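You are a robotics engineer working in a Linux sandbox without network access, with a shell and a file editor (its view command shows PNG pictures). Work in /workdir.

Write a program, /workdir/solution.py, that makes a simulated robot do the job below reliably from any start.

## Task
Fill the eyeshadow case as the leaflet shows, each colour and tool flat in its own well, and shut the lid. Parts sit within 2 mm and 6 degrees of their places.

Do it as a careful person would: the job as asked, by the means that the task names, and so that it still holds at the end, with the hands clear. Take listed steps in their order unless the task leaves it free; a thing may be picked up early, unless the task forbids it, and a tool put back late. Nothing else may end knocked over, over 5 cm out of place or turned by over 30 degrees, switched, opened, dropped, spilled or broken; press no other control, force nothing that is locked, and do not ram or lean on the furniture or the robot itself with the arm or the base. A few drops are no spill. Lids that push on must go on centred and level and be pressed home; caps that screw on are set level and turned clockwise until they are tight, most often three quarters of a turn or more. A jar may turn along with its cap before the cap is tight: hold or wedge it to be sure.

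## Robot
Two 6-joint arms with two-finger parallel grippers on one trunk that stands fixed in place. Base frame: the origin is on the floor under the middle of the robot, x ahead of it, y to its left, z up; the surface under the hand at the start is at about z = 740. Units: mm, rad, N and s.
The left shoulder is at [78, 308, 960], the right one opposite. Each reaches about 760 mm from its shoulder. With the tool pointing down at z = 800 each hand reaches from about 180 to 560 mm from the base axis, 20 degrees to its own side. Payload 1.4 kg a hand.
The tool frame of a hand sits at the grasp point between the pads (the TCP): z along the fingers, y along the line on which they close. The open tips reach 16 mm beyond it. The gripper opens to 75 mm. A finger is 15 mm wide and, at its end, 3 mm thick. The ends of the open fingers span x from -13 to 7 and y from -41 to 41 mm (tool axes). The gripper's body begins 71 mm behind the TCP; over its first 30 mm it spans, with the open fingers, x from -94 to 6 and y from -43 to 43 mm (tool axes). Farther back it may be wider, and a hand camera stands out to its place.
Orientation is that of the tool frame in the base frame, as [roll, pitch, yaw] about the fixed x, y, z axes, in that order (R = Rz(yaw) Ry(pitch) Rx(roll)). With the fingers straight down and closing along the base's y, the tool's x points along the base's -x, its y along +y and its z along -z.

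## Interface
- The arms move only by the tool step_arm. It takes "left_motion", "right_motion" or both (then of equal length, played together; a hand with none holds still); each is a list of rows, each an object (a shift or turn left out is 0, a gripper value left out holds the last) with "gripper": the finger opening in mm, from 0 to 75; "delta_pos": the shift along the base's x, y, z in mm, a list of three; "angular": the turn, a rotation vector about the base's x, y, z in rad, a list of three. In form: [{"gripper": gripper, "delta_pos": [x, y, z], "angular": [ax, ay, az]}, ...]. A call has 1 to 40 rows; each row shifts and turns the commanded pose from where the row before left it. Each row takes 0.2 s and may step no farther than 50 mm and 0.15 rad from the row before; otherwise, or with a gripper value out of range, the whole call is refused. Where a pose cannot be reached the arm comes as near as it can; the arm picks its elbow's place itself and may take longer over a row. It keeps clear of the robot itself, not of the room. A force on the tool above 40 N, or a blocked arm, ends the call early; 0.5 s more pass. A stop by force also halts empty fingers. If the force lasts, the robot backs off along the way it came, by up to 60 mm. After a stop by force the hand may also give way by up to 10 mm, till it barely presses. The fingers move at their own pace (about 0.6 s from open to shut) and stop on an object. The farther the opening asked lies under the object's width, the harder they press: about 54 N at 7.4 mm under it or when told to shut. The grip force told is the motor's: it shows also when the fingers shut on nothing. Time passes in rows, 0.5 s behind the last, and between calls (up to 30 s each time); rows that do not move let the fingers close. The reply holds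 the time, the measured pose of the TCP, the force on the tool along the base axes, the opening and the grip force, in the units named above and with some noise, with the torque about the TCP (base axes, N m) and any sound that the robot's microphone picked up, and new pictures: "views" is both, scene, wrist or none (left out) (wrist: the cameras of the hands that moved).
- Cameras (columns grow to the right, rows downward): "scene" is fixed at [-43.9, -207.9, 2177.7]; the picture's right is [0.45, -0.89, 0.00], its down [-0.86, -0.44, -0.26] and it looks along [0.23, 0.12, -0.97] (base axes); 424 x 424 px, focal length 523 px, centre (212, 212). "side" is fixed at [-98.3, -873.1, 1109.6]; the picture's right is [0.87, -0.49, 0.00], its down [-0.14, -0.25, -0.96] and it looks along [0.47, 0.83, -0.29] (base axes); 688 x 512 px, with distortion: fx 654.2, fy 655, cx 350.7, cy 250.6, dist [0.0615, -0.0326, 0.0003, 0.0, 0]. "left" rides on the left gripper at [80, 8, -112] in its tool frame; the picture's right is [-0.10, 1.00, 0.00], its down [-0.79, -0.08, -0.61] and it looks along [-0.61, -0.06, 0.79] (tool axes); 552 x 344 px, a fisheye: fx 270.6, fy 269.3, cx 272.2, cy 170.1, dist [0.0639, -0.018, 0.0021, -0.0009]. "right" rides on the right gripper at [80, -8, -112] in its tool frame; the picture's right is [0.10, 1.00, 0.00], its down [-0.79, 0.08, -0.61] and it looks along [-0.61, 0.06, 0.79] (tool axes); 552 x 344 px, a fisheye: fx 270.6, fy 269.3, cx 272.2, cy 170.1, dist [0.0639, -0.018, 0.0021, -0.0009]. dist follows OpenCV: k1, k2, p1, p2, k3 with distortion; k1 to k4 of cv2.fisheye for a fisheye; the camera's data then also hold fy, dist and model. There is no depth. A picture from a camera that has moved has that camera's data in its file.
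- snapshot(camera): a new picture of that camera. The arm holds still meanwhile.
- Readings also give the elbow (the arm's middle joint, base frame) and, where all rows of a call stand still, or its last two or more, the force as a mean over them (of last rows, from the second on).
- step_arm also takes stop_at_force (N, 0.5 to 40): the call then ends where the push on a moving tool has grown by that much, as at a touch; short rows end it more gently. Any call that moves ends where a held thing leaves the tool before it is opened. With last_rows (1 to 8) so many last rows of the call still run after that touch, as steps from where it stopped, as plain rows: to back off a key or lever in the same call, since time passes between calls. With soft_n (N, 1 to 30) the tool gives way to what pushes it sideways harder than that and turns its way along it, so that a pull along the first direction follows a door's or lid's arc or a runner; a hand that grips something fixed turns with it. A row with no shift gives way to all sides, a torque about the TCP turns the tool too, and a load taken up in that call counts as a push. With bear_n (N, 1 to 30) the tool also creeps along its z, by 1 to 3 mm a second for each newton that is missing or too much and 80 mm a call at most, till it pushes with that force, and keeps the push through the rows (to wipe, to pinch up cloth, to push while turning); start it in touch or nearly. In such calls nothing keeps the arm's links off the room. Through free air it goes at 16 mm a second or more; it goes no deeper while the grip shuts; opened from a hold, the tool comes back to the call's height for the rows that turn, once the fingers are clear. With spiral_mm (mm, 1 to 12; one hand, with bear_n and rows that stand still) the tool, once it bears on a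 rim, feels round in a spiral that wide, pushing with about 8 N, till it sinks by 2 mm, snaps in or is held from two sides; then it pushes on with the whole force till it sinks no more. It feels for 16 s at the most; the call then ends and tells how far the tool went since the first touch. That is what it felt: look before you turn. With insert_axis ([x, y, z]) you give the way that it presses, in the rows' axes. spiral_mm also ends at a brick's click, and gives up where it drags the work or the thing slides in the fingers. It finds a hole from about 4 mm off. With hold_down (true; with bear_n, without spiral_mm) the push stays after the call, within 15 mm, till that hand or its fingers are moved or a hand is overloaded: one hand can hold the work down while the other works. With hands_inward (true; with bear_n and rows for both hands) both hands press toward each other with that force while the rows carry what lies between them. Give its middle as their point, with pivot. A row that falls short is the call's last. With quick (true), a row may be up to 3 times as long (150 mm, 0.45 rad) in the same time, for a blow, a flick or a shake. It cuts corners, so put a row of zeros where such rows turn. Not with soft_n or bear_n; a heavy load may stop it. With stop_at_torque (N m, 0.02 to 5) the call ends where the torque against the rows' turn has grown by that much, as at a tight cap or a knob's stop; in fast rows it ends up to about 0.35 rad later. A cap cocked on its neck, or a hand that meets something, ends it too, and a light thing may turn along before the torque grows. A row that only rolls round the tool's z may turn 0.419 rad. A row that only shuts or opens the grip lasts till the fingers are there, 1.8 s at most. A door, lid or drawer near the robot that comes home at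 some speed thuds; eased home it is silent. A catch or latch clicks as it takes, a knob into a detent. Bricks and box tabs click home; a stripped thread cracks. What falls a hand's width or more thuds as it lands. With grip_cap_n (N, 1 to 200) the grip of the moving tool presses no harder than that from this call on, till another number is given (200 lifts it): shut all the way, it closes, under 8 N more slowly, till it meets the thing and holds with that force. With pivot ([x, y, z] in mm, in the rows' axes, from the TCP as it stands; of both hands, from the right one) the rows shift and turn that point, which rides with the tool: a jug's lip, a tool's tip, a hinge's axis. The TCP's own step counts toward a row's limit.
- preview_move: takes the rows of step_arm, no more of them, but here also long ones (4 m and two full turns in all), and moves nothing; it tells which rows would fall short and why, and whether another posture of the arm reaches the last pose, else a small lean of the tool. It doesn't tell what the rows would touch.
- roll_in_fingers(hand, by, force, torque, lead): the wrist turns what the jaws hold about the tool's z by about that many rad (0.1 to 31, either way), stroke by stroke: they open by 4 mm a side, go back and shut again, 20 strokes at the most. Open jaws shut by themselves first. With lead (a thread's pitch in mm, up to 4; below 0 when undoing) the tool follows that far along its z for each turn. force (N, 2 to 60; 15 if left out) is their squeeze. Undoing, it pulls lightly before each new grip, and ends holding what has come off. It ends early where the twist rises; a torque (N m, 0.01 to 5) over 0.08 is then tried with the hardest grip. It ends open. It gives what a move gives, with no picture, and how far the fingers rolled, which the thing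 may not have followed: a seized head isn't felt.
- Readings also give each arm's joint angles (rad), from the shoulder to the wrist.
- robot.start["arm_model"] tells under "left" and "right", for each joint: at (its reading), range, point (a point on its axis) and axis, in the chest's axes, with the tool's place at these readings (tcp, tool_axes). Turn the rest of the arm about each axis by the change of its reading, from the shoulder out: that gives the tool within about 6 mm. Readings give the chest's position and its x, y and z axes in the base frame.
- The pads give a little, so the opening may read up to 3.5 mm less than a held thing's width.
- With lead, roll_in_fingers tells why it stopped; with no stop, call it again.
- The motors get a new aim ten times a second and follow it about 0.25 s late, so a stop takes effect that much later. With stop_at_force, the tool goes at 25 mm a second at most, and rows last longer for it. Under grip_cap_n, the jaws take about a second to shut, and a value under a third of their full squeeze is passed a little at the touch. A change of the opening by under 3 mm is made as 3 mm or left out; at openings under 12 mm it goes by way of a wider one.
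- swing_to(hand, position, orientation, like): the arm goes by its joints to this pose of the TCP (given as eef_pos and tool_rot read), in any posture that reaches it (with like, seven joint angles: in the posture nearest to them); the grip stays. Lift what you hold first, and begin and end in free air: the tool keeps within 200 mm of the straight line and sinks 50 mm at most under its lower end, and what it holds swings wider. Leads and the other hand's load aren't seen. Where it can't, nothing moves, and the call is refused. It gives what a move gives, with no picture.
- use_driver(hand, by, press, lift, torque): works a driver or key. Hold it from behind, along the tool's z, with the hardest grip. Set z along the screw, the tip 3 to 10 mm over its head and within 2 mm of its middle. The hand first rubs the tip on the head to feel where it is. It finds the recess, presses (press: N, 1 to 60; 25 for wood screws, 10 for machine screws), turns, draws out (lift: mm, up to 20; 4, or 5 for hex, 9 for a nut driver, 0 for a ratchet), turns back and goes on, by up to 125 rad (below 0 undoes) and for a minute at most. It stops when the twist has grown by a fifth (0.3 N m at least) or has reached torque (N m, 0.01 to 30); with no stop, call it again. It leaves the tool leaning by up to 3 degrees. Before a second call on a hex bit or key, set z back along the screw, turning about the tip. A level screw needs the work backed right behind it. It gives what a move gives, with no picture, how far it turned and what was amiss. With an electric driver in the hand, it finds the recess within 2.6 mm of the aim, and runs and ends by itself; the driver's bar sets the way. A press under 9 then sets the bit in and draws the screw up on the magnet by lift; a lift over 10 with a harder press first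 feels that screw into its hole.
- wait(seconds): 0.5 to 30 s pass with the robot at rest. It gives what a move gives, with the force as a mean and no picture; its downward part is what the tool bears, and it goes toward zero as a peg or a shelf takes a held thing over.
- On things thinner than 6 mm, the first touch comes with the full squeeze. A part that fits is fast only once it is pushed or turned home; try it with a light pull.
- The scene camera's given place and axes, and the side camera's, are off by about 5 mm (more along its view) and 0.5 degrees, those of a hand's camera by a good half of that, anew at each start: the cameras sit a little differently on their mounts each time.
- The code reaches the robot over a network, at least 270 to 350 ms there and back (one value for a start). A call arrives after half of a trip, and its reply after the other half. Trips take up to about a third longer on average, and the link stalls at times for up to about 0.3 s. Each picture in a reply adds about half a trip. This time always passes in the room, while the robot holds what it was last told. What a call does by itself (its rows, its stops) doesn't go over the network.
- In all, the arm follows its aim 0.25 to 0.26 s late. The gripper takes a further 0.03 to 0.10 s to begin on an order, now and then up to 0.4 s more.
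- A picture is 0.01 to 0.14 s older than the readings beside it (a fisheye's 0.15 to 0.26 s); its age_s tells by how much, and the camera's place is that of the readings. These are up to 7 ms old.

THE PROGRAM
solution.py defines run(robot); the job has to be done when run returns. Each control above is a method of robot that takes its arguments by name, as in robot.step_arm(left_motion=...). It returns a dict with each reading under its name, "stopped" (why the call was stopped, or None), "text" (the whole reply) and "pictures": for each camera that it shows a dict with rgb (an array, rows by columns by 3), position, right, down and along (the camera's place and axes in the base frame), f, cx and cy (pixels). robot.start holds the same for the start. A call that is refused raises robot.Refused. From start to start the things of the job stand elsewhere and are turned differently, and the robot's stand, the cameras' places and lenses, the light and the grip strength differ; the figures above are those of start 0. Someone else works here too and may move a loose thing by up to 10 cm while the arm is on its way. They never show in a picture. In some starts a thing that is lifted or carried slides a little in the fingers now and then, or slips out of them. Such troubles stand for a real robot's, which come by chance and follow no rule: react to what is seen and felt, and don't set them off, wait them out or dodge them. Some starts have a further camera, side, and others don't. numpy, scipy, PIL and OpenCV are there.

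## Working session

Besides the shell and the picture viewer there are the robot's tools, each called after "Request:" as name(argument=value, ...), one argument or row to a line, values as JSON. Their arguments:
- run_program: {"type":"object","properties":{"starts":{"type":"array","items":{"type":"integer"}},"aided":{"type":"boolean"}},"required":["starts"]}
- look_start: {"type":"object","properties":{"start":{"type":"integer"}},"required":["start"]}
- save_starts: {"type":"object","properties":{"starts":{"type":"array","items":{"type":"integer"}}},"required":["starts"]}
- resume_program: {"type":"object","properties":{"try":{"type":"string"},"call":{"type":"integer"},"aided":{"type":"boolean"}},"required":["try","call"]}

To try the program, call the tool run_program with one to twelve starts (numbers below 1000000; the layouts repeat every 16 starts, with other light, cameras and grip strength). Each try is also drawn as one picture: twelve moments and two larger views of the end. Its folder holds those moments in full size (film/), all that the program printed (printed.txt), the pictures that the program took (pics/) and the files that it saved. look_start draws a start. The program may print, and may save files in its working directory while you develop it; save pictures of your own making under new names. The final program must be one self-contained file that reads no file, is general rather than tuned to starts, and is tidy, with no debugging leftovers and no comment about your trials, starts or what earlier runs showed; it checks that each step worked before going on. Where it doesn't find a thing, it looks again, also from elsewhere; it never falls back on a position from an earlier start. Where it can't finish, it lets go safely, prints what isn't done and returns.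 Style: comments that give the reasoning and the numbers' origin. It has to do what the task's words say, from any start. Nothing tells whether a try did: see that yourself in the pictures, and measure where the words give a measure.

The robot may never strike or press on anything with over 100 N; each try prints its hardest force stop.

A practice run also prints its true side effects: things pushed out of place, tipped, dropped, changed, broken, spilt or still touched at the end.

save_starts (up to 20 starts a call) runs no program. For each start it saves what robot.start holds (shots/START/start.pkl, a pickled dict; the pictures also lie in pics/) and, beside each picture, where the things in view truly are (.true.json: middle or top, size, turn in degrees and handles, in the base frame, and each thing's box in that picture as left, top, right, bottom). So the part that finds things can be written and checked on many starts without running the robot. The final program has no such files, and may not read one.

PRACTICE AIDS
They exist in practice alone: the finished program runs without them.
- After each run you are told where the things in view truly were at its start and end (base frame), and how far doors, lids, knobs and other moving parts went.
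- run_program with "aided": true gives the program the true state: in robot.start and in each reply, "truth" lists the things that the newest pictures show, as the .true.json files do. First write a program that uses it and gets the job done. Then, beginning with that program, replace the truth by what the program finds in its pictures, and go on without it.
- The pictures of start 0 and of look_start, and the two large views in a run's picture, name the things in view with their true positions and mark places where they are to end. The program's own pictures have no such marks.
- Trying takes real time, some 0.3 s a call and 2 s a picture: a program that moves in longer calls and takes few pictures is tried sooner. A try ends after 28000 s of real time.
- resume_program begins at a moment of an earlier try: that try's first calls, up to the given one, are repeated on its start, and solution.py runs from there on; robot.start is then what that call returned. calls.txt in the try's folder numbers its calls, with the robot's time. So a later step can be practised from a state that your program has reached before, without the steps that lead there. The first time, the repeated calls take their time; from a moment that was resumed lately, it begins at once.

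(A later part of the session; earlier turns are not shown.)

```bash
cd /workdir && cat dev/p9_job.py
```

```text
# ---------------------------------------------------------------- the job

SQUEEZE = 6.0  # mm under a thing's width: some 35 N
OVERSHOOT = 1.3  # mm by which the readings run on when the fingertips press on the ground
# The leaflet's steps: tools and deep pans, then round pans. Of these, the two that look like bare metal go first.
ORDER = sorted(WELL, key=lambda name: (SHAPE[name].round, name not in NEUTRAL))


class Job(Finder):
    def __init__(self, robot):
        super().__init__(robot)
        self.held, self.missed = None, []

    def spots(self, fit):
        return resting_places(self.room, self.arms, case.seat(fit.name)[0] if fit.name in WELL else fit.p, fit)

    def worn(self, arm, p, R):
        """A cost for a pose that has been tried in vain."""
        return 2.0 * sum(a is arm and np.linalg.norm(at - p) < 12 and np.linalg.norm(axes - R) < 0.4 for a, at, axes in self.missed)

    def plan(self, fit, detour):
        """The best grip's cost, that grip, and whether it leads to the well or, costing `detour`, to the board.

        A detour of 0 means that the thing is only to be set aside.
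        """
        spots = self.spots(fit)
        best = (np.inf, None, False)
        for arm in self.arms:
            after = {}
            for grip in sorted(grips(self.room, arm, fit), key=lambda g: g.cost):
                cost = grip.cost + 0.7 * (arm is not self.busy) + self.worn(arm, grip.p, grip.R)
                if cost > best[0]:
                    continue
                # A thing goes straight to its well only if its pose in the fingers can be measured.
                known = detour and grounded(fit) and fit.name in WELL and grip.in_sight(0.05)
                if grip.kind not in after:
                    ways = entries(self.room, grip, fit.name) if known else []
                    after[grip.kind] = (ways[0].cost if ways else np.inf, True)
                    if after[grip.kind][0] > detour and cost + detour < best[0]:
                        aside = lay_downs(self.room, grip, spots, landings(fit))
                        after[grip.kind] = min(after[grip.kind], (aside[0][0] + detour if aside else np.inf, False))
                if cost + after[grip.kind][0] < best[0]:
                    best = (cost + after[grip.kind][0], grip, after[grip.kind][1])
        LOG('plan', fit.name, best[0], best[1] and (best[1].arm.name, best[1].kind, best[1].cost), best[2]) #DEV
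        return best

    def hindrance(self, fit, detour, cost):
        """The loose thing that is most in the way, if a plan on a bare board would cost much less than this."""
        others, self.room.loose = self.room.loose, []
        least, grip, direct = self.plan(fit, detour)
        ways = entries(self.room, grip, fit.name)[:1] if direct else []
        self.room.loose = others
        if grip is None or least > cost - 3.5:
            return None
        hand = np.concatenate([finger_points(grip.width + fit.shape.slack), body_points(grip.width)])
        X = np.concatenate([p + hand @ R.T for p, R in [(grip.p, grip.R)] + [grip.tool(*way.pose()) for way in ways]])
        gaps = [(f.shape.distance(X, f.p, f.R).min(), f) for f in others if np.linalg.norm(f.p - fit.p) > 14]
        gap, other = min(gaps, key=lambda pair: pair[0], default=(np.inf, None))
        return other if gap < 5 else None

    def clear_away(self, other):
        """Set aside a thing that is in the way, or find from near that it was only a gleam. False if it stays."""
        LOG('hindrance', other.name, other.p, other.doubt) #DEV
        fit = self.inspect([other])
        if fit is None or fit.doubt > 4:
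            self.forget((fit or other).p)
            return True
        cost, grip, _ = self.plan(fit, 0)
        if cost > 12 or not self.take(grip, fit, False):
            return False
        self.put_down(fit, fit.name)
        return True

    def shove(self, fit):
        """Push a thing that lies too far off toward the robot. False if there is no way to."""
        ways = [(cost + self.worn(arm, p, R), arm, p, end, R) for arm in self.arms for cost, p, end, R in shoves(self.room, arm, fit)]
        cost, arm, p, end, R = min(ways, key=lambda way: way[0], default=(np.inf,) * 5)
        if cost == np.inf:
            return False
        LOG('shove', cost, fit.p, p, end, R[:, 2], R[:, 1], arm.joints(p, R)[1]) #DEV
        self.missed.append((arm, p, R))
        arm.errors = arm.learnt.copy()
        if self.travel(arm, p + 24 * UP, R, 0):
            miss = self.settle(arm, p, R, beyond=5.0)
            if miss is not None:
                low = UP * (np.clip(miss[2], -3, 2) - 1)
                self.track(arm, [(at + low, R) for at in np.linspace(p, end, 6)], 6)
            LOG('shoved', miss, arm.pose()[0] - end) #DEV
            self.glide(arm, arm.pose()[0] - 8 * unit(end - p) + 28 * UP, R)
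        return True

    def sight(self, view, grip, fit):
        """Correct a thing's pose by a picture from the gripping hand, which shares its errors. False if it is gone."""
        (at, axes), shape = grip.found, grip.shape
        if not shape.tool and unit(view.p - at) @ axes[:, 2] < STEEP + 0.03 or not view.shows(view.pixel(at), 12):
            LOG('blind') #DEV
            return True
        # The outline's size tells the height less well than the ground does.
        spread = np.array([5, 5, 0.1, 1, 1, 5]) if fit.flat else np.array([4, 4, 0.7, 3, 3, 3])
        now = follow(view, shape, at, axes, (10, 6, 3.5, 2.5), spread, support=0.58)
        if now is None or not may_be(now, fit.name) and now.doubt < 3:
            LOG('gone', now and now.name) #DEV
            return False
        turned = turn_of(now.R @ axes.T)
        LOG('sight', at, now.p - at, np.degrees(turned), now.support, now.grow) #DEV
        grip.found = now.p, turn(turned * UP * (not shape.round) if fit.flat else turned) @ axes
        return True

    def reach_round(self, grip, fit, view, touch, deep):
        """Lower the open fingers round a thing, seen in this view, till it is well between their pads.

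        Away from the case the arm knows its height only within 5 mm, so it may first `touch` the ground.
        A thing that is not yet meant for its well is held best if the fingers stay that `deep`.
        """
        arm, bias = grip.arm, np.zeros(3)

        def goal(low):
            p, R = grip.tool(*grip.found)
            return p - low * tip_height(p, R, arm.width) * UP, R

        for attempt in range(5):
            low = touch or deep
            p, R = goal(low)
            miss = self.settle(arm, p + bias, R, beyond=7.0 if touch else 3.0 * deep)
            if miss is None:
                return False
            bias -= 0.5 * (miss + bias) * [1, 1, not low]
            if miss[2] > 8 and attempt:
                return False
            if touch:
                # If it stops that much too early, a finger stands on something.
                touch = miss[2] > 5 + 2 * attempt
                LOG('touch', miss) #DEV
                if not touch:
                    # A wrong height has also shifted what the camera saw aslant.
                    arm.errors[2] += miss[2] + OVERSHOOT
                    arm.place(view)
                    self.sight(view, grip, fit)
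                if (not self.sight(self.look(arm), grip, fit) or attempt) and touch:
                    return False
            p, R = goal(deep)
            miss = (arm.pose()[0] - p) @ turn(UP * np.arctan2(-R[0, 1], R[1, 1])) + UP * OVERSHOOT * deep
            LOG('round it', miss) #DEV
            if not touch and (np.abs(miss) < [2.5 - 0.5 * deep, 4, 1.2 if grounded(fit) and not deep else 2]).all() and low == deep:
                return True
        return (np.abs(miss) < [3.5, 4.5, 2]).all()

    def take(self, grip, fit, direct):
        """Close the fingers on a thing and lift it. False if it has moved away, or is not held."""
        arm, shape, (at, axes) = grip.arm, grip.shape, grip.found
        arm.errors = arm.learnt.copy()
        self.missed.append((arm, grip.p, grip.R))
        back = unit(UP - grip.R[:, 2]) * max(24, shape.hull(at, axes)[:, 2].max() - (grip.p + TIP * grip.R[:, 2])[2] + 14)
        # On a slanting hand the camera hangs low, and has to be raised to see a pan's face.
        eye = grip.p + back + grip.R @ arm.mount()[0]
        lift = next((h * UP for h in range(0, 81, 20) if shape.tool or unit(eye + h * UP - at) @ axes[:, 2] > STEEP + 0.12), 0 * UP)
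        if not self.travel(arm, grip.p + back + lift, grip.R, grip.width + shape.slack):
            return False
        view = self.look(arm)
        on_case = case.distance(fit.p) < 0 and self.trim(arm, view)
        if not self.sight(view, grip, fit):
            self.note(view, fit.p, 130)
            return False
        if lift.any():
            self.glide(arm, grip.tool(*grip.found)[0] + back, grip.R)
        touch = grounded(fit) and not on_case
        if not self.reach_round(grip, fit, view, touch, touch and not direct):
            self.glide(arm, grip.p + back, grip.R)
            return False
        self.grip(arm, grip.width - SQUEEZE)
        LOG('closed', arm.width, arm.squeeze) #DEV
        self.held = grip
        if self.holding():
            grip.hold(*grip.found, *arm.pose())
            self.feel(self.look(arm), np.array([3, 3, 0.2, 5, 5, 2]))
            self.glide(arm, arm.pose()[0] + back, grip.R)
        if not self.holding():
            LOG('NOT HELD', arm.width) #DEV
            self.let_go(shape.slack, back)
            return False
        self.forget(fit.p)
        self.carried.add(fit.name)
        return True

    def holding(self):
        """The pads give, so that the opening reads up to 3.5 mm under the width; empty, they shut by SQUEEZE."""
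        return bool(self.held) and -4.2 < self.held.arm.width - self.held.width < 2.5 and self.held.arm.squeeze > 4

    def let_go(self, slack, away):
        arm = self.held.arm
        p, R = arm.pose()
        self.grip(arm, self.held.width + slack)
        self.held = None
        self.glide(arm, p + away, R)

    def feel(self, view, spread):
        """Measure how the thing sits in the fingers. The pads centre it and square it to themselves."""
        grip, shape = self.held, self.held.shape
        normal = unit(grip.axes[:, 2] * [1, 0, 1])
        long = unit(np.cross(np.cross(normal, grip.axes[:, 0]), normal))
        if not shape.round:
            long = np.array([0, np.sign(long[1]), 0]) if abs(long[1]) > 0.7 else unit(long * [1, 0, 1])
        p, R = grip.arm.pose()
        at, axes = p + R @ (grip.at * [1, 0, 1]), R @ np.c_[long, np.cross(normal, long), normal]
        grip.hold(at, axes, p, R)
        fit = grip.in_sight() and follow(view, shape, at, axes, (10, 6, 3.5, 2.5), spread, support=0.58)
        if fit:
            grip.hold(fit.p, fit.R, p, R)
            LOG('held', grip.at, grip.axes[:, 2], 'moved', fit.p - at, np.degrees(turn_of(fit.R @ axes.T)), 'grow', fit.grow, fit.support) #DEV
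        else: #DEV
            LOG('not felt', fit) #DEV

    def slide_in(self, entry, name):
        """Dip the held thing into its well and draw it to the wall. False if it does not get there."""
        grip, arm, bias, beyond = self.held, self.held.arm, np.zeros(3), 2.0

        def off():
            """From where it should end: the least and the most way onward to the walls, aside and up."""
            # A picture tells depth least well; what seems to be under the well's floor is nearer to the camera.
            (at, axes), eye = grip.thing(), arm.camera(arm.q)[0]
            sunk = max(0, WELL_Z - grip.shape.hull(at, axes)[:, 2].min())
            d = (at + sunk * (eye - at) / (eye - at)[2] - entry.pose()[0]) @ case.R
            LOG('   off', entry.walls @ d, d @ np.cross(UP, entry.ahead), d[2], 'sunk', sunk, np.degrees(turn_of(grip.thing()[1] @ entry.pose()[1].T)), 'tips', tip_height(*arm.pose(), grip.width)) #DEV
            return (entry.walls @ d).min(), (entry.walls @ d).max(), abs(d @ np.cross(UP, entry.ahead)), d[2]

        drawn = 0
        for _ in range(5):
            p, R = grip.tool(*entry.pose(SHORT))
            miss = self.settle(arm, p + bias, R, beyond)
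            if miss is None or not self.holding():
                return False
            bias -= 0.5 * (miss + bias) * [1, 1, 0]
            least, most, aside, up = off()
            if least < -8.5 or most > 0.5 or aside > 2.5 or up > 2.2:
                beyond = min(beyond + 0.7 * max(up, 0), 7)
                continue
            # Under load the links give, so that the readings run ahead: a picture has to tell how far it has come.
            for pull in (2.5, 3.5, 4.5):
                (at, axes), before = grip.thing(), least
                self.drag(arm, at - HEIGHT * axes[:, 2], (entry.pose(-1.5)[0] - at) * [1, 1, 0], 1.2, pull)
                off() #DEV
                view = self.look(arm)
                if not self.holding():
                    return False
                if self.trim(arm, view, name):
                    self.feel(view, np.array([1, 1, 0.5, 4, 4, 2]))
                least, most, aside, up = off()
                # It is at the wall, or so near and so firmly stopped that the rest is the picture's error.
                if least > -0.3 or least > -2 and least < before + 0.4 and pull > 3:
                    break
            drawn += 1
            if least > -1 - 1.5 * drawn and most < 2 + drawn and aside < 2 + 0.5 * drawn:
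                return True
        return False

    def insert(self, name):
        """Carry the held thing to its well and leave it there. False if it is lost or does not go in."""
        grip, arm = self.held, self.held.arm
        for _ in range(3):
            ways = entries(self.room, grip, name)
            if not ways:
                return False
            p, R = grip.tool(*ways[0].pose(SHORT))
            if not self.travel(arm, p + 17 * UP, R) and self.holding():
                continue
            view = self.holding() and self.look(arm)
            if not self.holding():
                return False
            if not self.trim(arm, view, name):
                self.find_case(arm)
                continue
            # What slides in the fingers slides mostly down.
            self.feel(view, np.array([0.7, 0.7, 2, 5, 5, 2]))
            ways[0].suit(grip)
            LOG('entry', name, ways[0].cost, ways[0].headroom, ways[0].ahead, np.degrees(np.arccos(ways[0].axes[2, 2]))) #DEV
            if self.slide_in(ways[0], name):
                self.let_go(10, 26 * UP)
                return True
            if not self.holding():
                return False
        return False

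    def put_down(self, fit, name):
        """Set the held thing on a free spot of the board, face up if the hand can turn that far."""
        grip, arm = self.held, self.held.arm
        self.glide(arm, arm.pose()[0] + UP * max(0, 32 - arm.pose()[0][2]), arm.pose()[1])
        fit.flat = False
        ways = lay_downs(self.room, grip, self.spots(fit), landings(fit), most=80)
        if not ways:
            raise Stuck(f"there is no room to set the {fit.name} down")
        _, at, axes = ways[0]
        p, R = grip.tool(at, axes)
        LOG('put down', at, axes[:, 2], ways[0][0]) #DEV
        self.travel(arm, p + 24 * UP, R)
        if self.holding():
            self.settle(arm, p, R, beyond=4.0)
            self.expect(fit, name, *grip.thing())
        self.let_go(12, 34 * unit(UP - arm.pose()[1][:, 2]))

    def release(self):
        """Set down what is held right where the hand is."""
        if self.held:
            p, R = self.held.arm.pose()
            X = np.concatenate([p + finger_points(self.held.width) @ R.T, self.held.shape.hull(*self.held.thing())])
            self.settle(self.held.arm, p - UP * (X[:, 2] - ground(X)).min(), R, beyond=2.0)
            self.let_go(12, 34 * UP)

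    def fill(self, name):
        last, detour = np.array([60, 240 if SHAPE[name].round else -260, BOARD_Z]), 6.0
        for _ in range(10):
            fit = self.find(name, last)
            last = fit.p
            # What looks like metal while it leans may well be the white or the grey: laid flat, it will show.
            if name in NEUTRAL and 0.26 < fit.tilt < 1.3:
                fit.name = name
            LOG('found', fit.name, fit.p, fit.R[:, 2], fit.floor, fit.flat, fit.doubt) #DEV
            if np.linalg.norm(fit.p - case.seat(name)[0]) < 3 and self.sits(self.busy, fit.sights[-1].view, name):
                return
            cost, grip, direct = self.plan(fit, detour)
            for _ in range(4):
                other = cost > 4.5 and self.hindrance(fit, detour, cost)
                if not other or not self.clear_away(other):
                    break
                cost, grip, direct = self.plan(fit, detour)
            if (grip is None or grip.cost > 3) and fit.flat and self.shove(fit):
                continue
            if grip is None:
                raise Stuck(f"no hand can take the {name}")
            if not self.take(grip, fit, direct):
                continue
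            if direct and self.insert(name):
                if self.sits(grip.arm, self.look(grip.arm), name):
                    return
                LOG('NOT SEATED', name) #DEV
                last = case.seat(name)[0]
                continue
            if self.holding():
                detour += 6 * grounded(fit)
                self.put_down(fit, name)
            else:
                LOG('LOST', grip.arm.pose()[0], grip.arm.width) #DEV
                self.let_go(grip.shape.slack, 20 * UP)
            last = grip.arm.pose()[0] * [1, 1, 0]
            self.note(self.look(grip.arm), last, 60)
        raise Stuck(f"the {name} does not go into its well")

    def check(self):
        """Look once more at each well that counts as filled: later work may have disturbed it."""
        view = None
        for name in sorted(self.room.filled, key=lambda name: WELL[name][1]):
            seat = case.seat(name)[0]
            if view is None or np.linalg.norm(view.p - seat) > 215 or not seated(self.trim(self.busy, view, name), name):
                view = self.look_at(self.nearer_arm(seat), seat, 160, opening=75)
            self.room.filled.remove(name)
            if not self.sits(self.busy, view, name):
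                LOG('CHECK FAILED', name) #DEV

    def raise_lid(self, arm):
        """Take the lid between open fingers at its side and swing it till it leans forward, where its hinge holds it."""
        out, way = case.R[:, 1] * arm.side, sweep(arm)[1]
        p, R = way[0]
        if self.travel(arm, p - 45 * R[:, 2] + 20 * out, R, STRADDLE) and self.glide(arm, p, R):
            LOG('straddles', arm.pose()[0] - p, self.reply[arm.name + '_contact_force']) #DEV
            if globals().get('LIDPICS'): self.look(arm) #DEV
            self.send(arm, arm.paced([arm.nearest(*pose) for pose in way[1:]], 12), still=2, learn=0)
        LOG('swept', arm.pose()[0] - way[-1][0], self.reply[arm.name + '_contact_force']) #DEV
        # The rubber pad would drag lid and case along, so it first backs off the lid.
        p, R = arm.pose()
        self.glide(arm, p + 22 * case.R[:, 0], R, 8)
        LOG('backed', arm.pose()[0] - p, self.reply[arm.name + '_contact_force']) #DEV
        if globals().get('LIDPICS'): self.look(arm) #DEV
        self.glide(arm, p + 22 * case.R[:, 0] + 50 * out + 15 * UP, R, 10)

    def press_lid(self, arm):
        """Follow the lid down with shut fingers and press it home. They come down where no pan or tool is under it."""
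        def over(angle, lift=0.0):
            # While the lid is high, a slanting hand only clears its edge if the tips are near that edge.
            radial = (135 + 12 * np.sin(angle)) * np.array([-np.cos(angle), 0, np.sin(angle)])
            tip = case.pose(HINGE + radial + [0, 42.3 * arm.side, lift], SEATED)[0]
            poses = [tool_axes(arm.bearing(tip), rad(pitch)) for pitch in range(65, -1, -5)]
            return min(((tip - TIP * R[:, 2], R) for R in poses), key=lambda pose: arm.effort(*pose))

        arm.opening, behind = 0.0, rad(104)
        p, R = over(behind, 55)
        self.send(arm, arm.paced([arm.nearest(np.r_[arm.pose()[0][:2], p[2]], R), arm.nearest(p, R), arm.nearest(*over(behind))], 35), still=1)
        self.send(arm, arm.paced([arm.nearest(*over(angle)) for angle in np.linspace(behind, rad(8), 12)[1:]], 10), still=1, learn=0)
        # The arm gives 2.5 mm for each newton, so this presses with some 12 N.
        p, R = over(0.0)
        self.send(arm, arm.paced([arm.nearest(p - 25 * UP, R)], 5), still=2, learn=0)
        height = (arm.pose()[0] + TIP * arm.pose()[1][:, 2])[2]
        LOG('pressed', height, self.clicked, self.reply[arm.name + '_contact_force']) #DEV
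        self.glide(arm, p + 45 * UP, R)
        return height

    def shut(self):
        """True once the lid has clicked home, or bears the fingertips at its shut height of 10 mm."""
        self.clicked = False
        for arm in sorted(self.arms, key=lambda arm: sweep(arm)[0]) * 2:
            arm.errors = arm.learnt.copy()
            if not self.trim(arm, self.look_at(arm, case.pose([0, 60 * arm.side, 0], SEATED)[0], 200, opening=60)):
                self.find_case(arm)
            self.raise_lid(arm)
            if 7.5 < self.press_lid(arm) < 13 or self.clicked:
                self.room.lid_open = False
                return True
        return False

    def do(self):
        self.set_up()
        for _ in range(3):
            for name in ORDER:
                try:
                    if name not in self.room.filled:
                        self.fill(name)
                        LOG('DONE', name) #DEV
                except Stuck as why:
                    print(why)
                    LOG('FAILED', name, why) #DEV
                    self.release()
            self.check()
            if len(self.room.filled) == len(WELL):
                break
        else:
            raise Stuck("the lid stays open, since these are not in their wells: " + ", ".join(n for n in WELL if n not in self.room.filled))
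        if not self.shut():
            raise Stuck("the lid is not shut")


def run(robot):
    job = Job(robot)
    try:
        job.do()
        print("The case is filled and shut.")
    except (Stuck, robot.Refused) as why:
        print("Not done:", why)
        job.release()
    if job.busy:
        job.park(job.busy)
```

```bash
cd /workdir && cat dev/p7_plan.py; cat dev/e_far.py; cat dev/e_full.py; cat dev/build.py
```

```text
# ---------------------------------------------------------------- choosing grips and places

STEEP = 0.45  # a pan's face is measured only if the cosine of the view on it is over this


def axes_from(y, z):
    return np.c_[np.cross(y, z), y, z]


class Grip:
    """A tool pose (p, R) that takes a thing at the pose `found`, and the thing's width and pose in the fingers."""

    def __init__(self, arm, shape, found, p, R, width, cost, kind):
        self.arm, self.shape, self.found, self.p, self.R = arm, shape, found, p, R
        self.width, self.cost, self.kind = width, cost, kind
        self.hold(*found, p, R)

    def hold(self, at, axes, p, R):
        self.at, self.axes = (at - p) @ R, R.T @ axes

    def tool(self, at, axes):
        """The tool's pose when the thing has this one."""
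        R = axes @ self.axes.T
        return at - R @ self.at, R

    def in_sight(self, margin=0.0):
        """Whether the hand's camera can measure the thing in the fingers."""
        return self.shape.tool or unit(self.arm.mount()[0] - self.at) @ self.axes[:, 2] > STEEP + margin

    def thing(self):
        """The thing's pose now."""
        p, R = self.arm.pose()
        return p + R @ self.at, R @ self.axes


def grounded(fit):
    """Whether a thing lies about level on firm ground, so that the fingertips can feel for its height."""
    return fit.tilt < 0.26 and fit.floor <= 0


def bite(fit, at, normal, R, width):
    """Where the tool, turned so, gets the most of a thing's side between its pads: the place, and a cost."""
    middle = at - normal * HEIGHT / 2
    down = unit(-UP + R[2, 1] * R[:, 1])
    points = np.concatenate([finger_points(width), finger_points(width + fit.shape.slack)]) @ R.T
    starts = middle - R @ [1, 0, TIP] + np.arange(-7, 7.1)[:, None] * np.cross(down, R[:, 1])
    X = starts[:, None] + points
    if grounded(fit):
        gap, limit = 0.5, ((X - at) @ normal + HEIGHT - fit.shape.bare).min(1) / -(down @ normal)
    else:
        gap, limit = 2, 2 if fit.flat else 4
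    deepest = np.minimum((X[..., 2] - ground(X, 2) - gap).min(1) / -down[2], limit)
    places = starts + deepest[:, None] * down
    x, _, z = np.moveaxis((middle + np.arange(-4, 4.1)[:, None] * normal - places[:, None]) @ R, -1, 0)
    # How far points up the thing's side lie within the pad, whose rear edge slants by 48 degrees.
    depth = np.minimum.reduce([TIP - z, 6.2 - x, 0.74 * (x + 4.3) + 0.67 * (TIP - z)])
    held = np.clip(0.4 + depth / 3, 0, 1).sum(1) - 0.01 * np.abs(x[:, 4] - 1)
    if fit.shape.tool and fit.floor != WELL_Z:
        held -= 2 * np.maximum(2.3 - depth[:, 4], 0)
    best = held.argmax()
    # The arm may be off by 5 mm and more, enough to put a finger on an edge of the board or the case.
    X = places[best] + points
    edgy = sum(((X[:, 2] - ground(X, grow) < -1) & (ground(X, grow) > ground(X, 2))).any() for grow in (4, 6, 8, 10)) * grounded(fit)
    return places[best], np.inf if held[best] < 1.8 else 0.4 * max(0, 7 - 1.5 * grounded(fit) - held[best]) ** 2 + edgy


def grips(room, arm, fit):
    """All ways for an arm to take a thing by two opposite sides."""
    shape = fit.shape
    if shape.tool:
        # A round handle can be taken with any lean about its axis.
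        frames = [fit.R @ turn([lean, 0, 0]) for lean in rad([0, 9, -9, 17, -17, 24, -24, 30, -30, 36, -36])]
        sides = [(axes, way * axes[:, 1], HEIGHT, way) for axes in frames for way in (-1, 1)]
        pitches = [0, 12, 24, 35, -12, -24]
    else:
        spin = arm.bearing(fit.p) - np.arctan2(fit.R[1, 0], fit.R[0, 0]) if shape.round and fit.flat else 0.0
        count = 24 if shape.round else 4
        sides = [(fit.R, fit.R @ heading(spin + 2 * np.pi * k / count), 2 * shape.half[k % 2], 0 if shape.round else k)
                 for k in range(count)]
        pitches = [0, 7, 14, 21, 27, 33, 38, 43, 47, 50, -10, -20, -30, -38] if fit.tilt < 0.26 else np.arange(-140, 141, 10)
    for axes, y, width, kind in sides:
        at = fit.p + (axes[:, 2] - fit.R[:, 2]) * HEIGHT / 2
        for pitch in pitches:
            R = axes_from(y, turn(-y * rad(pitch)) @ -axes[:, 2])
            if R[2, 2] > -0.5 or abs(y[2]) > 0.6 or arm.effort(at - R[:, 2] * TIP - 8 * heading(arm.bearing(at)), R) == np.inf:
                continue
            p, cost = bite(fit, at, axes[:, 2], R, width)
            cost += arm.effort(p, R)
            if cost < np.inf:
                cost += room.crowding(p, R, width + shape.slack, fit.p, low=True)
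            if cost < np.inf:
                yield Grip(arm, shape, (at, axes), p, R, width, cost, (kind, pitch))


def lowest(shape, at, axes, z):
    """The place `at`, raised or lowered till the thing's lowest point is at height z."""
    return at + UP * (z - shape.hull(at, axes)[:, 2].min())


class Entry:
    """A way into a well, which leaves a thing only 0.9 mm of play: less than the arm's scatter.

    So the thing comes down tilted by `slope` and some mm short, where its low edge cannot miss the well, and is
    then drawn `ahead` till that edge meets the wall. Let go there, it drops in. All is relative to the case.
    """

    def __init__(self, grip, name, level, slope, walls):
        self.axes, self.walls, self.ahead = turn(np.cross(UP, slope)) @ level, np.array(walls), unit(sum(walls))
        self.at = lowest(grip.shape, WELL[name] + HEIGHT * self.axes[:, 2], self.axes, 0.0)
        self.suit(grip)
        # The pads' rubber does not slide on the case, so the fingertips should stay clear of it.
        self.cost = 0.6 * max(0, 5.2 - self.headroom) ** 2 + 4 * np.linalg.norm(slope) if self.headroom > 2 else np.inf

    def suit(self, grip):
        """The edge dips till the fingertips meet the case, or the thing's underside the rim."""
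        p, R = grip.tool(self.at, self.axes)
        self.headroom = (p + finger_points(grip.width) @ R.T)[:, 2].min()
        self.dip = min(self.headroom, 3.5)

    def pose(self, short=0.0):
        return case.pose(self.at - short * self.ahead - self.dip * UP, self.axes)


SHORT = 4.2


def entries(room, grip, name):
    """Ways to bring a held thing into its well, best first."""
    shape, arm, seat, found = grip.shape, grip.arm, case.seat(name)[0], []
    closing = grip.axes[1]
    if shape.round:
        spins = arm.bearing(seat) - np.arctan2(case.R[1, 0], case.R[0, 0]) + rad([0, -20, 20, -45, 45, -70, 70, -90, 90])
        ways = [(turn(UP * (spin + np.pi / 2 - np.arctan2(closing[1], closing[0]))), [rad(a) * heading(spin) * way for a in (13, 16, 19)],
                 [heading(spin) * way]) for spin in spins for way in (-1, 1)]
    elif shape.tool:
        ways = [(SEATED, [-rad(a) * SEATED[:, 0] for a in (7, 9, 11, 13, 15)], [-SEATED[:, 0]])]
    else:
        # A corner goes first. The drop from finger to finger is the smaller one, as it lowers a fingertip.
        drops = [np.where(np.abs(closing[:2]) > 0.7, 3.0, drop) / (2 * shape.half) for drop in (4.5, 6.0, 7.5)]
        ways = [(level, [level[:, :2] @ (drop * (a, b)) for drop in drops], [a * level[:, 0], b * level[:, 1]])
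                for level in (SEATED, SEATED.T) for a in (-1, 1) for b in (-1, 1)]
    for level, slopes, walls in ways:
        entry = min((Entry(grip, name, level, slope, walls) for slope in slopes), key=lambda e: e.cost)
        entry.cost += arm.effort(*grip.tool(*entry.pose())) if entry.cost < np.inf else 0
        found.append(entry)
    best = np.inf
    for entry in sorted(found, key=lambda e: e.cost):
        entry.cost += np.inf if entry.cost >= best else max(
            room.crowding(*grip.tool(*entry.pose(short)), grip.width + slack, seat, low=True) for short, slack in ((SHORT, 0), (0, 10)))
        best = min(best, entry.cost)
    return sorted((e for e in found if e.cost < np.inf), key=lambda e: e.cost)


def resting_places(room, arms, goal, fit):
    """Free spots on the board for a thing, and their cost by how well one arm reaches both them and the goal."""
    x, y = np.meshgrid(np.arange(-82, 171, 21.0), np.arange(-315, 316, 21.0))
    X = np.stack([x.ravel(), y.ravel(), np.full(x.size, BOARD_Z + HEIGHT)], 1)
    size = fit.shape.half[0] if fit.shape.round else np.linalg.norm(fit.shape.half)
    gap = np.minimum.reduce([room.gap(X, fit.p), case.distance(X), 10 - outside(X, *BOARD)]) - size
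    far = np.min([np.maximum(np.linalg.norm((X - a.base())[:, :2], axis=1), np.linalg.norm((goal - a.base())[:2])) for a in arms], 0)
    cost = (np.maximum(far - 470, 0) / 70) ** 2 + np.linalg.norm(X - fit.p, axis=1) / 300 + 3 * np.maximum(0, 1 - gap / 35) ** 2
    return X[gap > 12], cost[gap > 12]


def landings(fit):
    """The tilts of a thing's seen side at which it may be let go, each with a cost.

    Up to 45 degrees it falls flat. A pan that lies face down cannot be turned that far in one go, since the hand
    only swings through some 90 degrees over the board; it is first stood on its rim, where it has 18 degrees' grace.
    So is, at need, a pan that stands where the hand has no room to lean.
    """
    back = fit.name == "metal"
    flat = [(180 * back + tilt, (tilt / 20) ** 2) for tilt in ([0] if fit.flat and not back else [0, 15, -15, 30, -30, 45, -45])]
    extra = 5 if back and fit.tilt < 1.3 else 14
    upright = [(way * tilt, extra + ((tilt - 90) / 7) ** 2) for way in (-1, 1) for tilt in (80, 85, 90)]
    return flat + upright * int(back or fit.tilt > 0.9)


def lay_downs(room, grip, spots, tilts, most=4):
    """Ways to set a held thing down on the board with one of these tilts, best first: (cost, its place, its axes).

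    Of the free spots the best four are tried, or up to `most` if those won't do.
    """
    arm, shape, found = grip.arm, grip.shape, []
    places, costs = spots
    reach = np.linalg.norm((places - arm.base())[:, :2], axis=1)
    normal = grip.axes[:, 2]
    for tilt, extra in tilts:
        # The thing's normal lies in the plane of the pads; the tool's pitch sets its tilt.
        pitch = wrap(np.arctan2(-normal[0], -normal[2]) + rad(tilt))
        if not rad(-48) < pitch < rad(54):
            continue
        middle = 380 + 160 * np.sin(pitch)
        for tried, k in enumerate(np.argsort(costs + (np.maximum(np.abs(reach - middle) - 100, 0) / 50) ** 2)[:most]):
            if tried >= 4 and any(f[0] < np.inf for f in found):
                break
            for yaw in arm.bearing(places[k]) + rad([0, -45, 45, -90, 90]):
                axes = tool_axes(yaw, pitch) @ grip.axes
                at = lowest(shape, places[k], axes, BOARD_Z)
                p, R = grip.tool(at, axes)
                drop = max(0, BOARD_Z + 0.5 - (p + finger_points(grip.width) @ R.T)[:, 2].min())
                cost = costs[k] + 0.5 * arm.effort(p, R) + 0.3 * drop + extra
                if cost < min(f[0] for f in found + [(np.inf,)]):
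                    found.append((cost + room.crowding(p + drop * UP, R, grip.width + 12, at, low=True), at + drop * UP, axes))
    return sorted((f for f in found if f[0] < np.inf), key=lambda f: f[0])


def shoves(room, arm, fit):
    """Ways to push a flat thing that lies too far off for a grip: (cost, the tool's places at both ends, its axes).

    A push is worth as much as it eases the grip. The farthest things can only be pushed aslant, from their side.
    """
    size, lengths = np.linalg.norm(fit.shape.corners, axis=1).max(), np.arange(0, 81, 5.0)
    # The edges of the shut fingers over their last 30 mm.
    edges = np.array([[x, side * (2.8 + 0.155 * up), TIP - up] for up in range(30) for x in (6.2, -4.3 - 0.74 * up) for side in (-1, 1)])

    def free(way):
        X = fit.p + lengths[1:, None] * way
        # What it nearly touches already may stay that near; fingers need room beside it in the end.
        clear = (ground(X, size) <= fit.floor) & (ground(X) >= fit.floor) & (X[:, 0] > min(fit.p[0] - 1, BOARD[0, 0]))
        clear &= room.gap(X, fit.p) > min(size + 6, room.gap(fit.p[None], fit.p)[0] - 1)
        return lengths[:np.argmin(np.r_[clear, False]) + 1]

    def trouble(shift):
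        moved, others = copy.copy(fit), copy.copy(room)
        moved.p, others.loose = fit.p + shift, [f for f in room.loose if np.linalg.norm(f.p - fit.p) > 14]
        remote = max(0, np.linalg.norm((moved.p - arm.base())[:2]) - 630)
        return min([grip.cost for grip in grips(others, arm, moved)] + [14]) + remote / 10

    bearing, now = arm.bearing(fit.p), trouble(np.zeros(3))
    for way in map(heading, bearing + np.pi + rad([0, -22, 22, -45, 45, -60, 60, -72, 72, -84, 84])):
        aside, starts = np.cross(UP, way), []
        for pitch in rad([20, 30, 38, 44, 48, 51, 53, 55, 58]):
            # A flat face of the fingers, their front or a back, stands square to the push.
            z = tool_axes(bearing, pitch)[:, 2]
            face = unit(way - UP * (way @ z) / z[2])
            for R in (axes_from(y, z) for y in (face, -face, np.cross(z, face))):
                # Of that face only the strip below the thing's top can push, so its middle has to meet the thing.
                X = edges @ R.T
                X = X[X[:, 2] < X[:, 2].min() + HEIGHT]
                strip = (X @ aside)[X @ way > (X @ way).max() - 1.5]
                # If the reach is short, a face that overhangs may come down on the thing's far edge.
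                for gap in (7, 1, -4, -9) if face[2] < -0.5 else (7,):
                    p = fit.p - way * (size + gap + (X @ way).max()) - aside * (strip.min() + strip.max()) / 2
                    p[2] = fit.floor - X[:, 2].min()
                    cost = arm.effort(p, R) + 0.2 * max(0, 16 - np.ptp(strip)) + 0.25 * (7 - gap)
                    starts += [(cost, p, R, gap)] * int(cost < np.inf and tip_height(p, R, 0) > -0.5)
        gains = [(trouble(length * way) - now + 0.02 * length, length) for length in free(way)[:1:-2] if starts]
        for gain, length in sorted(gains)[:2]:
            for cost, p, R, gap in starts if gain < -1 else ():
                end = p + (length + gap) * way
                if tip_height(end, R, 0) > -0.5:
                    crowding = max(room.crowding(at, R, 0, fit.p, low=True) for at in np.linspace(p, end, 4))
                    yield gain + cost + crowding + 0.3 * arm.effort(end, R), p, end, R


def tip_height(p, R, width):
    """How far the fingers are from the ground under them."""
    X = p + finger_points(width) @ R.T
    return (X[:, 2] - ground(X)).min()


STRADDLE = 60.0  # the opening round the lid's side, which is 8 mm deep with its skirt


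def straddle(arm, angle, radius, ahead):
    """A tool pose with a finger on either face of the lid, coming in over the lid's side edge.

    The fingers point inward, `ahead`, and the more down the lower the lid is, so that the hand stays off the board.
    They roll only three quarters as far as the lid turns, which keeps the wrist within its range.
    """
    share = angle / LID_OPEN
    z = unit([ahead + 0.2 * share, -arm.side, 0.55 * share - 0.95])
    rolled = np.pi / 2 + 0.75 * (angle - np.pi / 2)
    across_lid = arm.side * np.array([np.sin(rolled), 0, np.cos(rolled)])
    R = axes_from(unit(np.cross(np.cross(z, across_lid), z)), z)
    # Both tips are 18 mm or more inside the edge, and the lid's plane runs midway between the fingers' ends.
    inset = 18 + abs(R[1, 1]) * STRADDLE / 2
    p = HINGE + radius * np.array([-np.cos(angle), 0, np.sin(angle)]) + [0, arm.side * (CASE[1] - inset / 2), 0]
    return case.pose(p + z * (inset / 2 / abs(z[1]) - TIP), R)


def sweep(arm):
    """The cost and the poses of a swing of the lid till it leans forward. A far lid is taken nearer to its hinge."""
    ways = [[straddle(arm, angle, radius, ahead) for angle in np.linspace(LID_OPEN, rad(end), 11)]
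            for radius, ahead, end in ((120, 0.4, 54), (120, 0.7, 52), (105, 0.7, 48))]
    return min(((max(arm.effort(*pose) for pose in way) + 0.1 * k, way) for k, way in enumerate(ways)), key=lambda pair: pair[0])
CAP=420
def experiment(robot):
    j=Job(robot); station_only(j,[0]); arm=j.arms[0]; j.arms=[arm]
    fit=j.find('purple',np.array([60,240,BOARD_Z])); LOG('found',fit.p)
    send=j.send
    def s2(arm,aims=(),*a,**k):
        if len(aims) and len(aims)<25 and globals().get('VERB'):
            for q in aims: LOG('    aim',q*1000//1,arm.pose(q)[0])
        r=send(arm,aims,*a,**k)
        LOG('  q',arm.motors*1000//1,'robot',np.array(j.reply['left_joint angles'])[Chain.USED]*1000,'aim',arm.aim*1000//1,'pose',arm.pose()[0],'F',_S['leftF'])
        return r
    j.send=s2
    ways=sorted(shoves(j.room,arm,fit),key=lambda w:w[0])
    for w in ways[:5]: LOG('way',w[0],w[1],w[2],w[3][:,2],w[3][:,1],arm.joints(w[1],w[3])[1])
    cost,p,end,R=ways[0]; arm.errors=arm.learnt.copy()
    j.travel(arm,p+24*UP,R,0); j.look(arm)
    globals()['VERB']=1
    miss=j.settle(arm,p,R,beyond=5.0); j.look(arm)
    low=UP*(np.clip(miss[2],-3,2)-1)
    j.track(arm,[(at+low,R) for at in np.linspace(p,end,6)],6); j.look(arm); j.look(arm)
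    globals()['VERB']=0
    j.glide(arm,arm.pose()[0]-8*unit(end-p)+28*UP,R); j.look(arm)
CAP=3900
import glob,sys,re,os
os.chdir(os.path.dirname(os.path.abspath(__file__)))
src=''.join(open(f).read() for f in sorted(glob.glob('p[0-9]_*.py')))
if 'final' in sys.argv: src=''.join(l for l in src.splitlines(True) if '#DEV' not in l)
else: src+=open('devtail.py').read()+''.join(open(f).read() for f in sys.argv[1:])
compile(src,'s','exec'); open('../solution.py','w').write(src); print(len(src.splitlines()),'lines')
```

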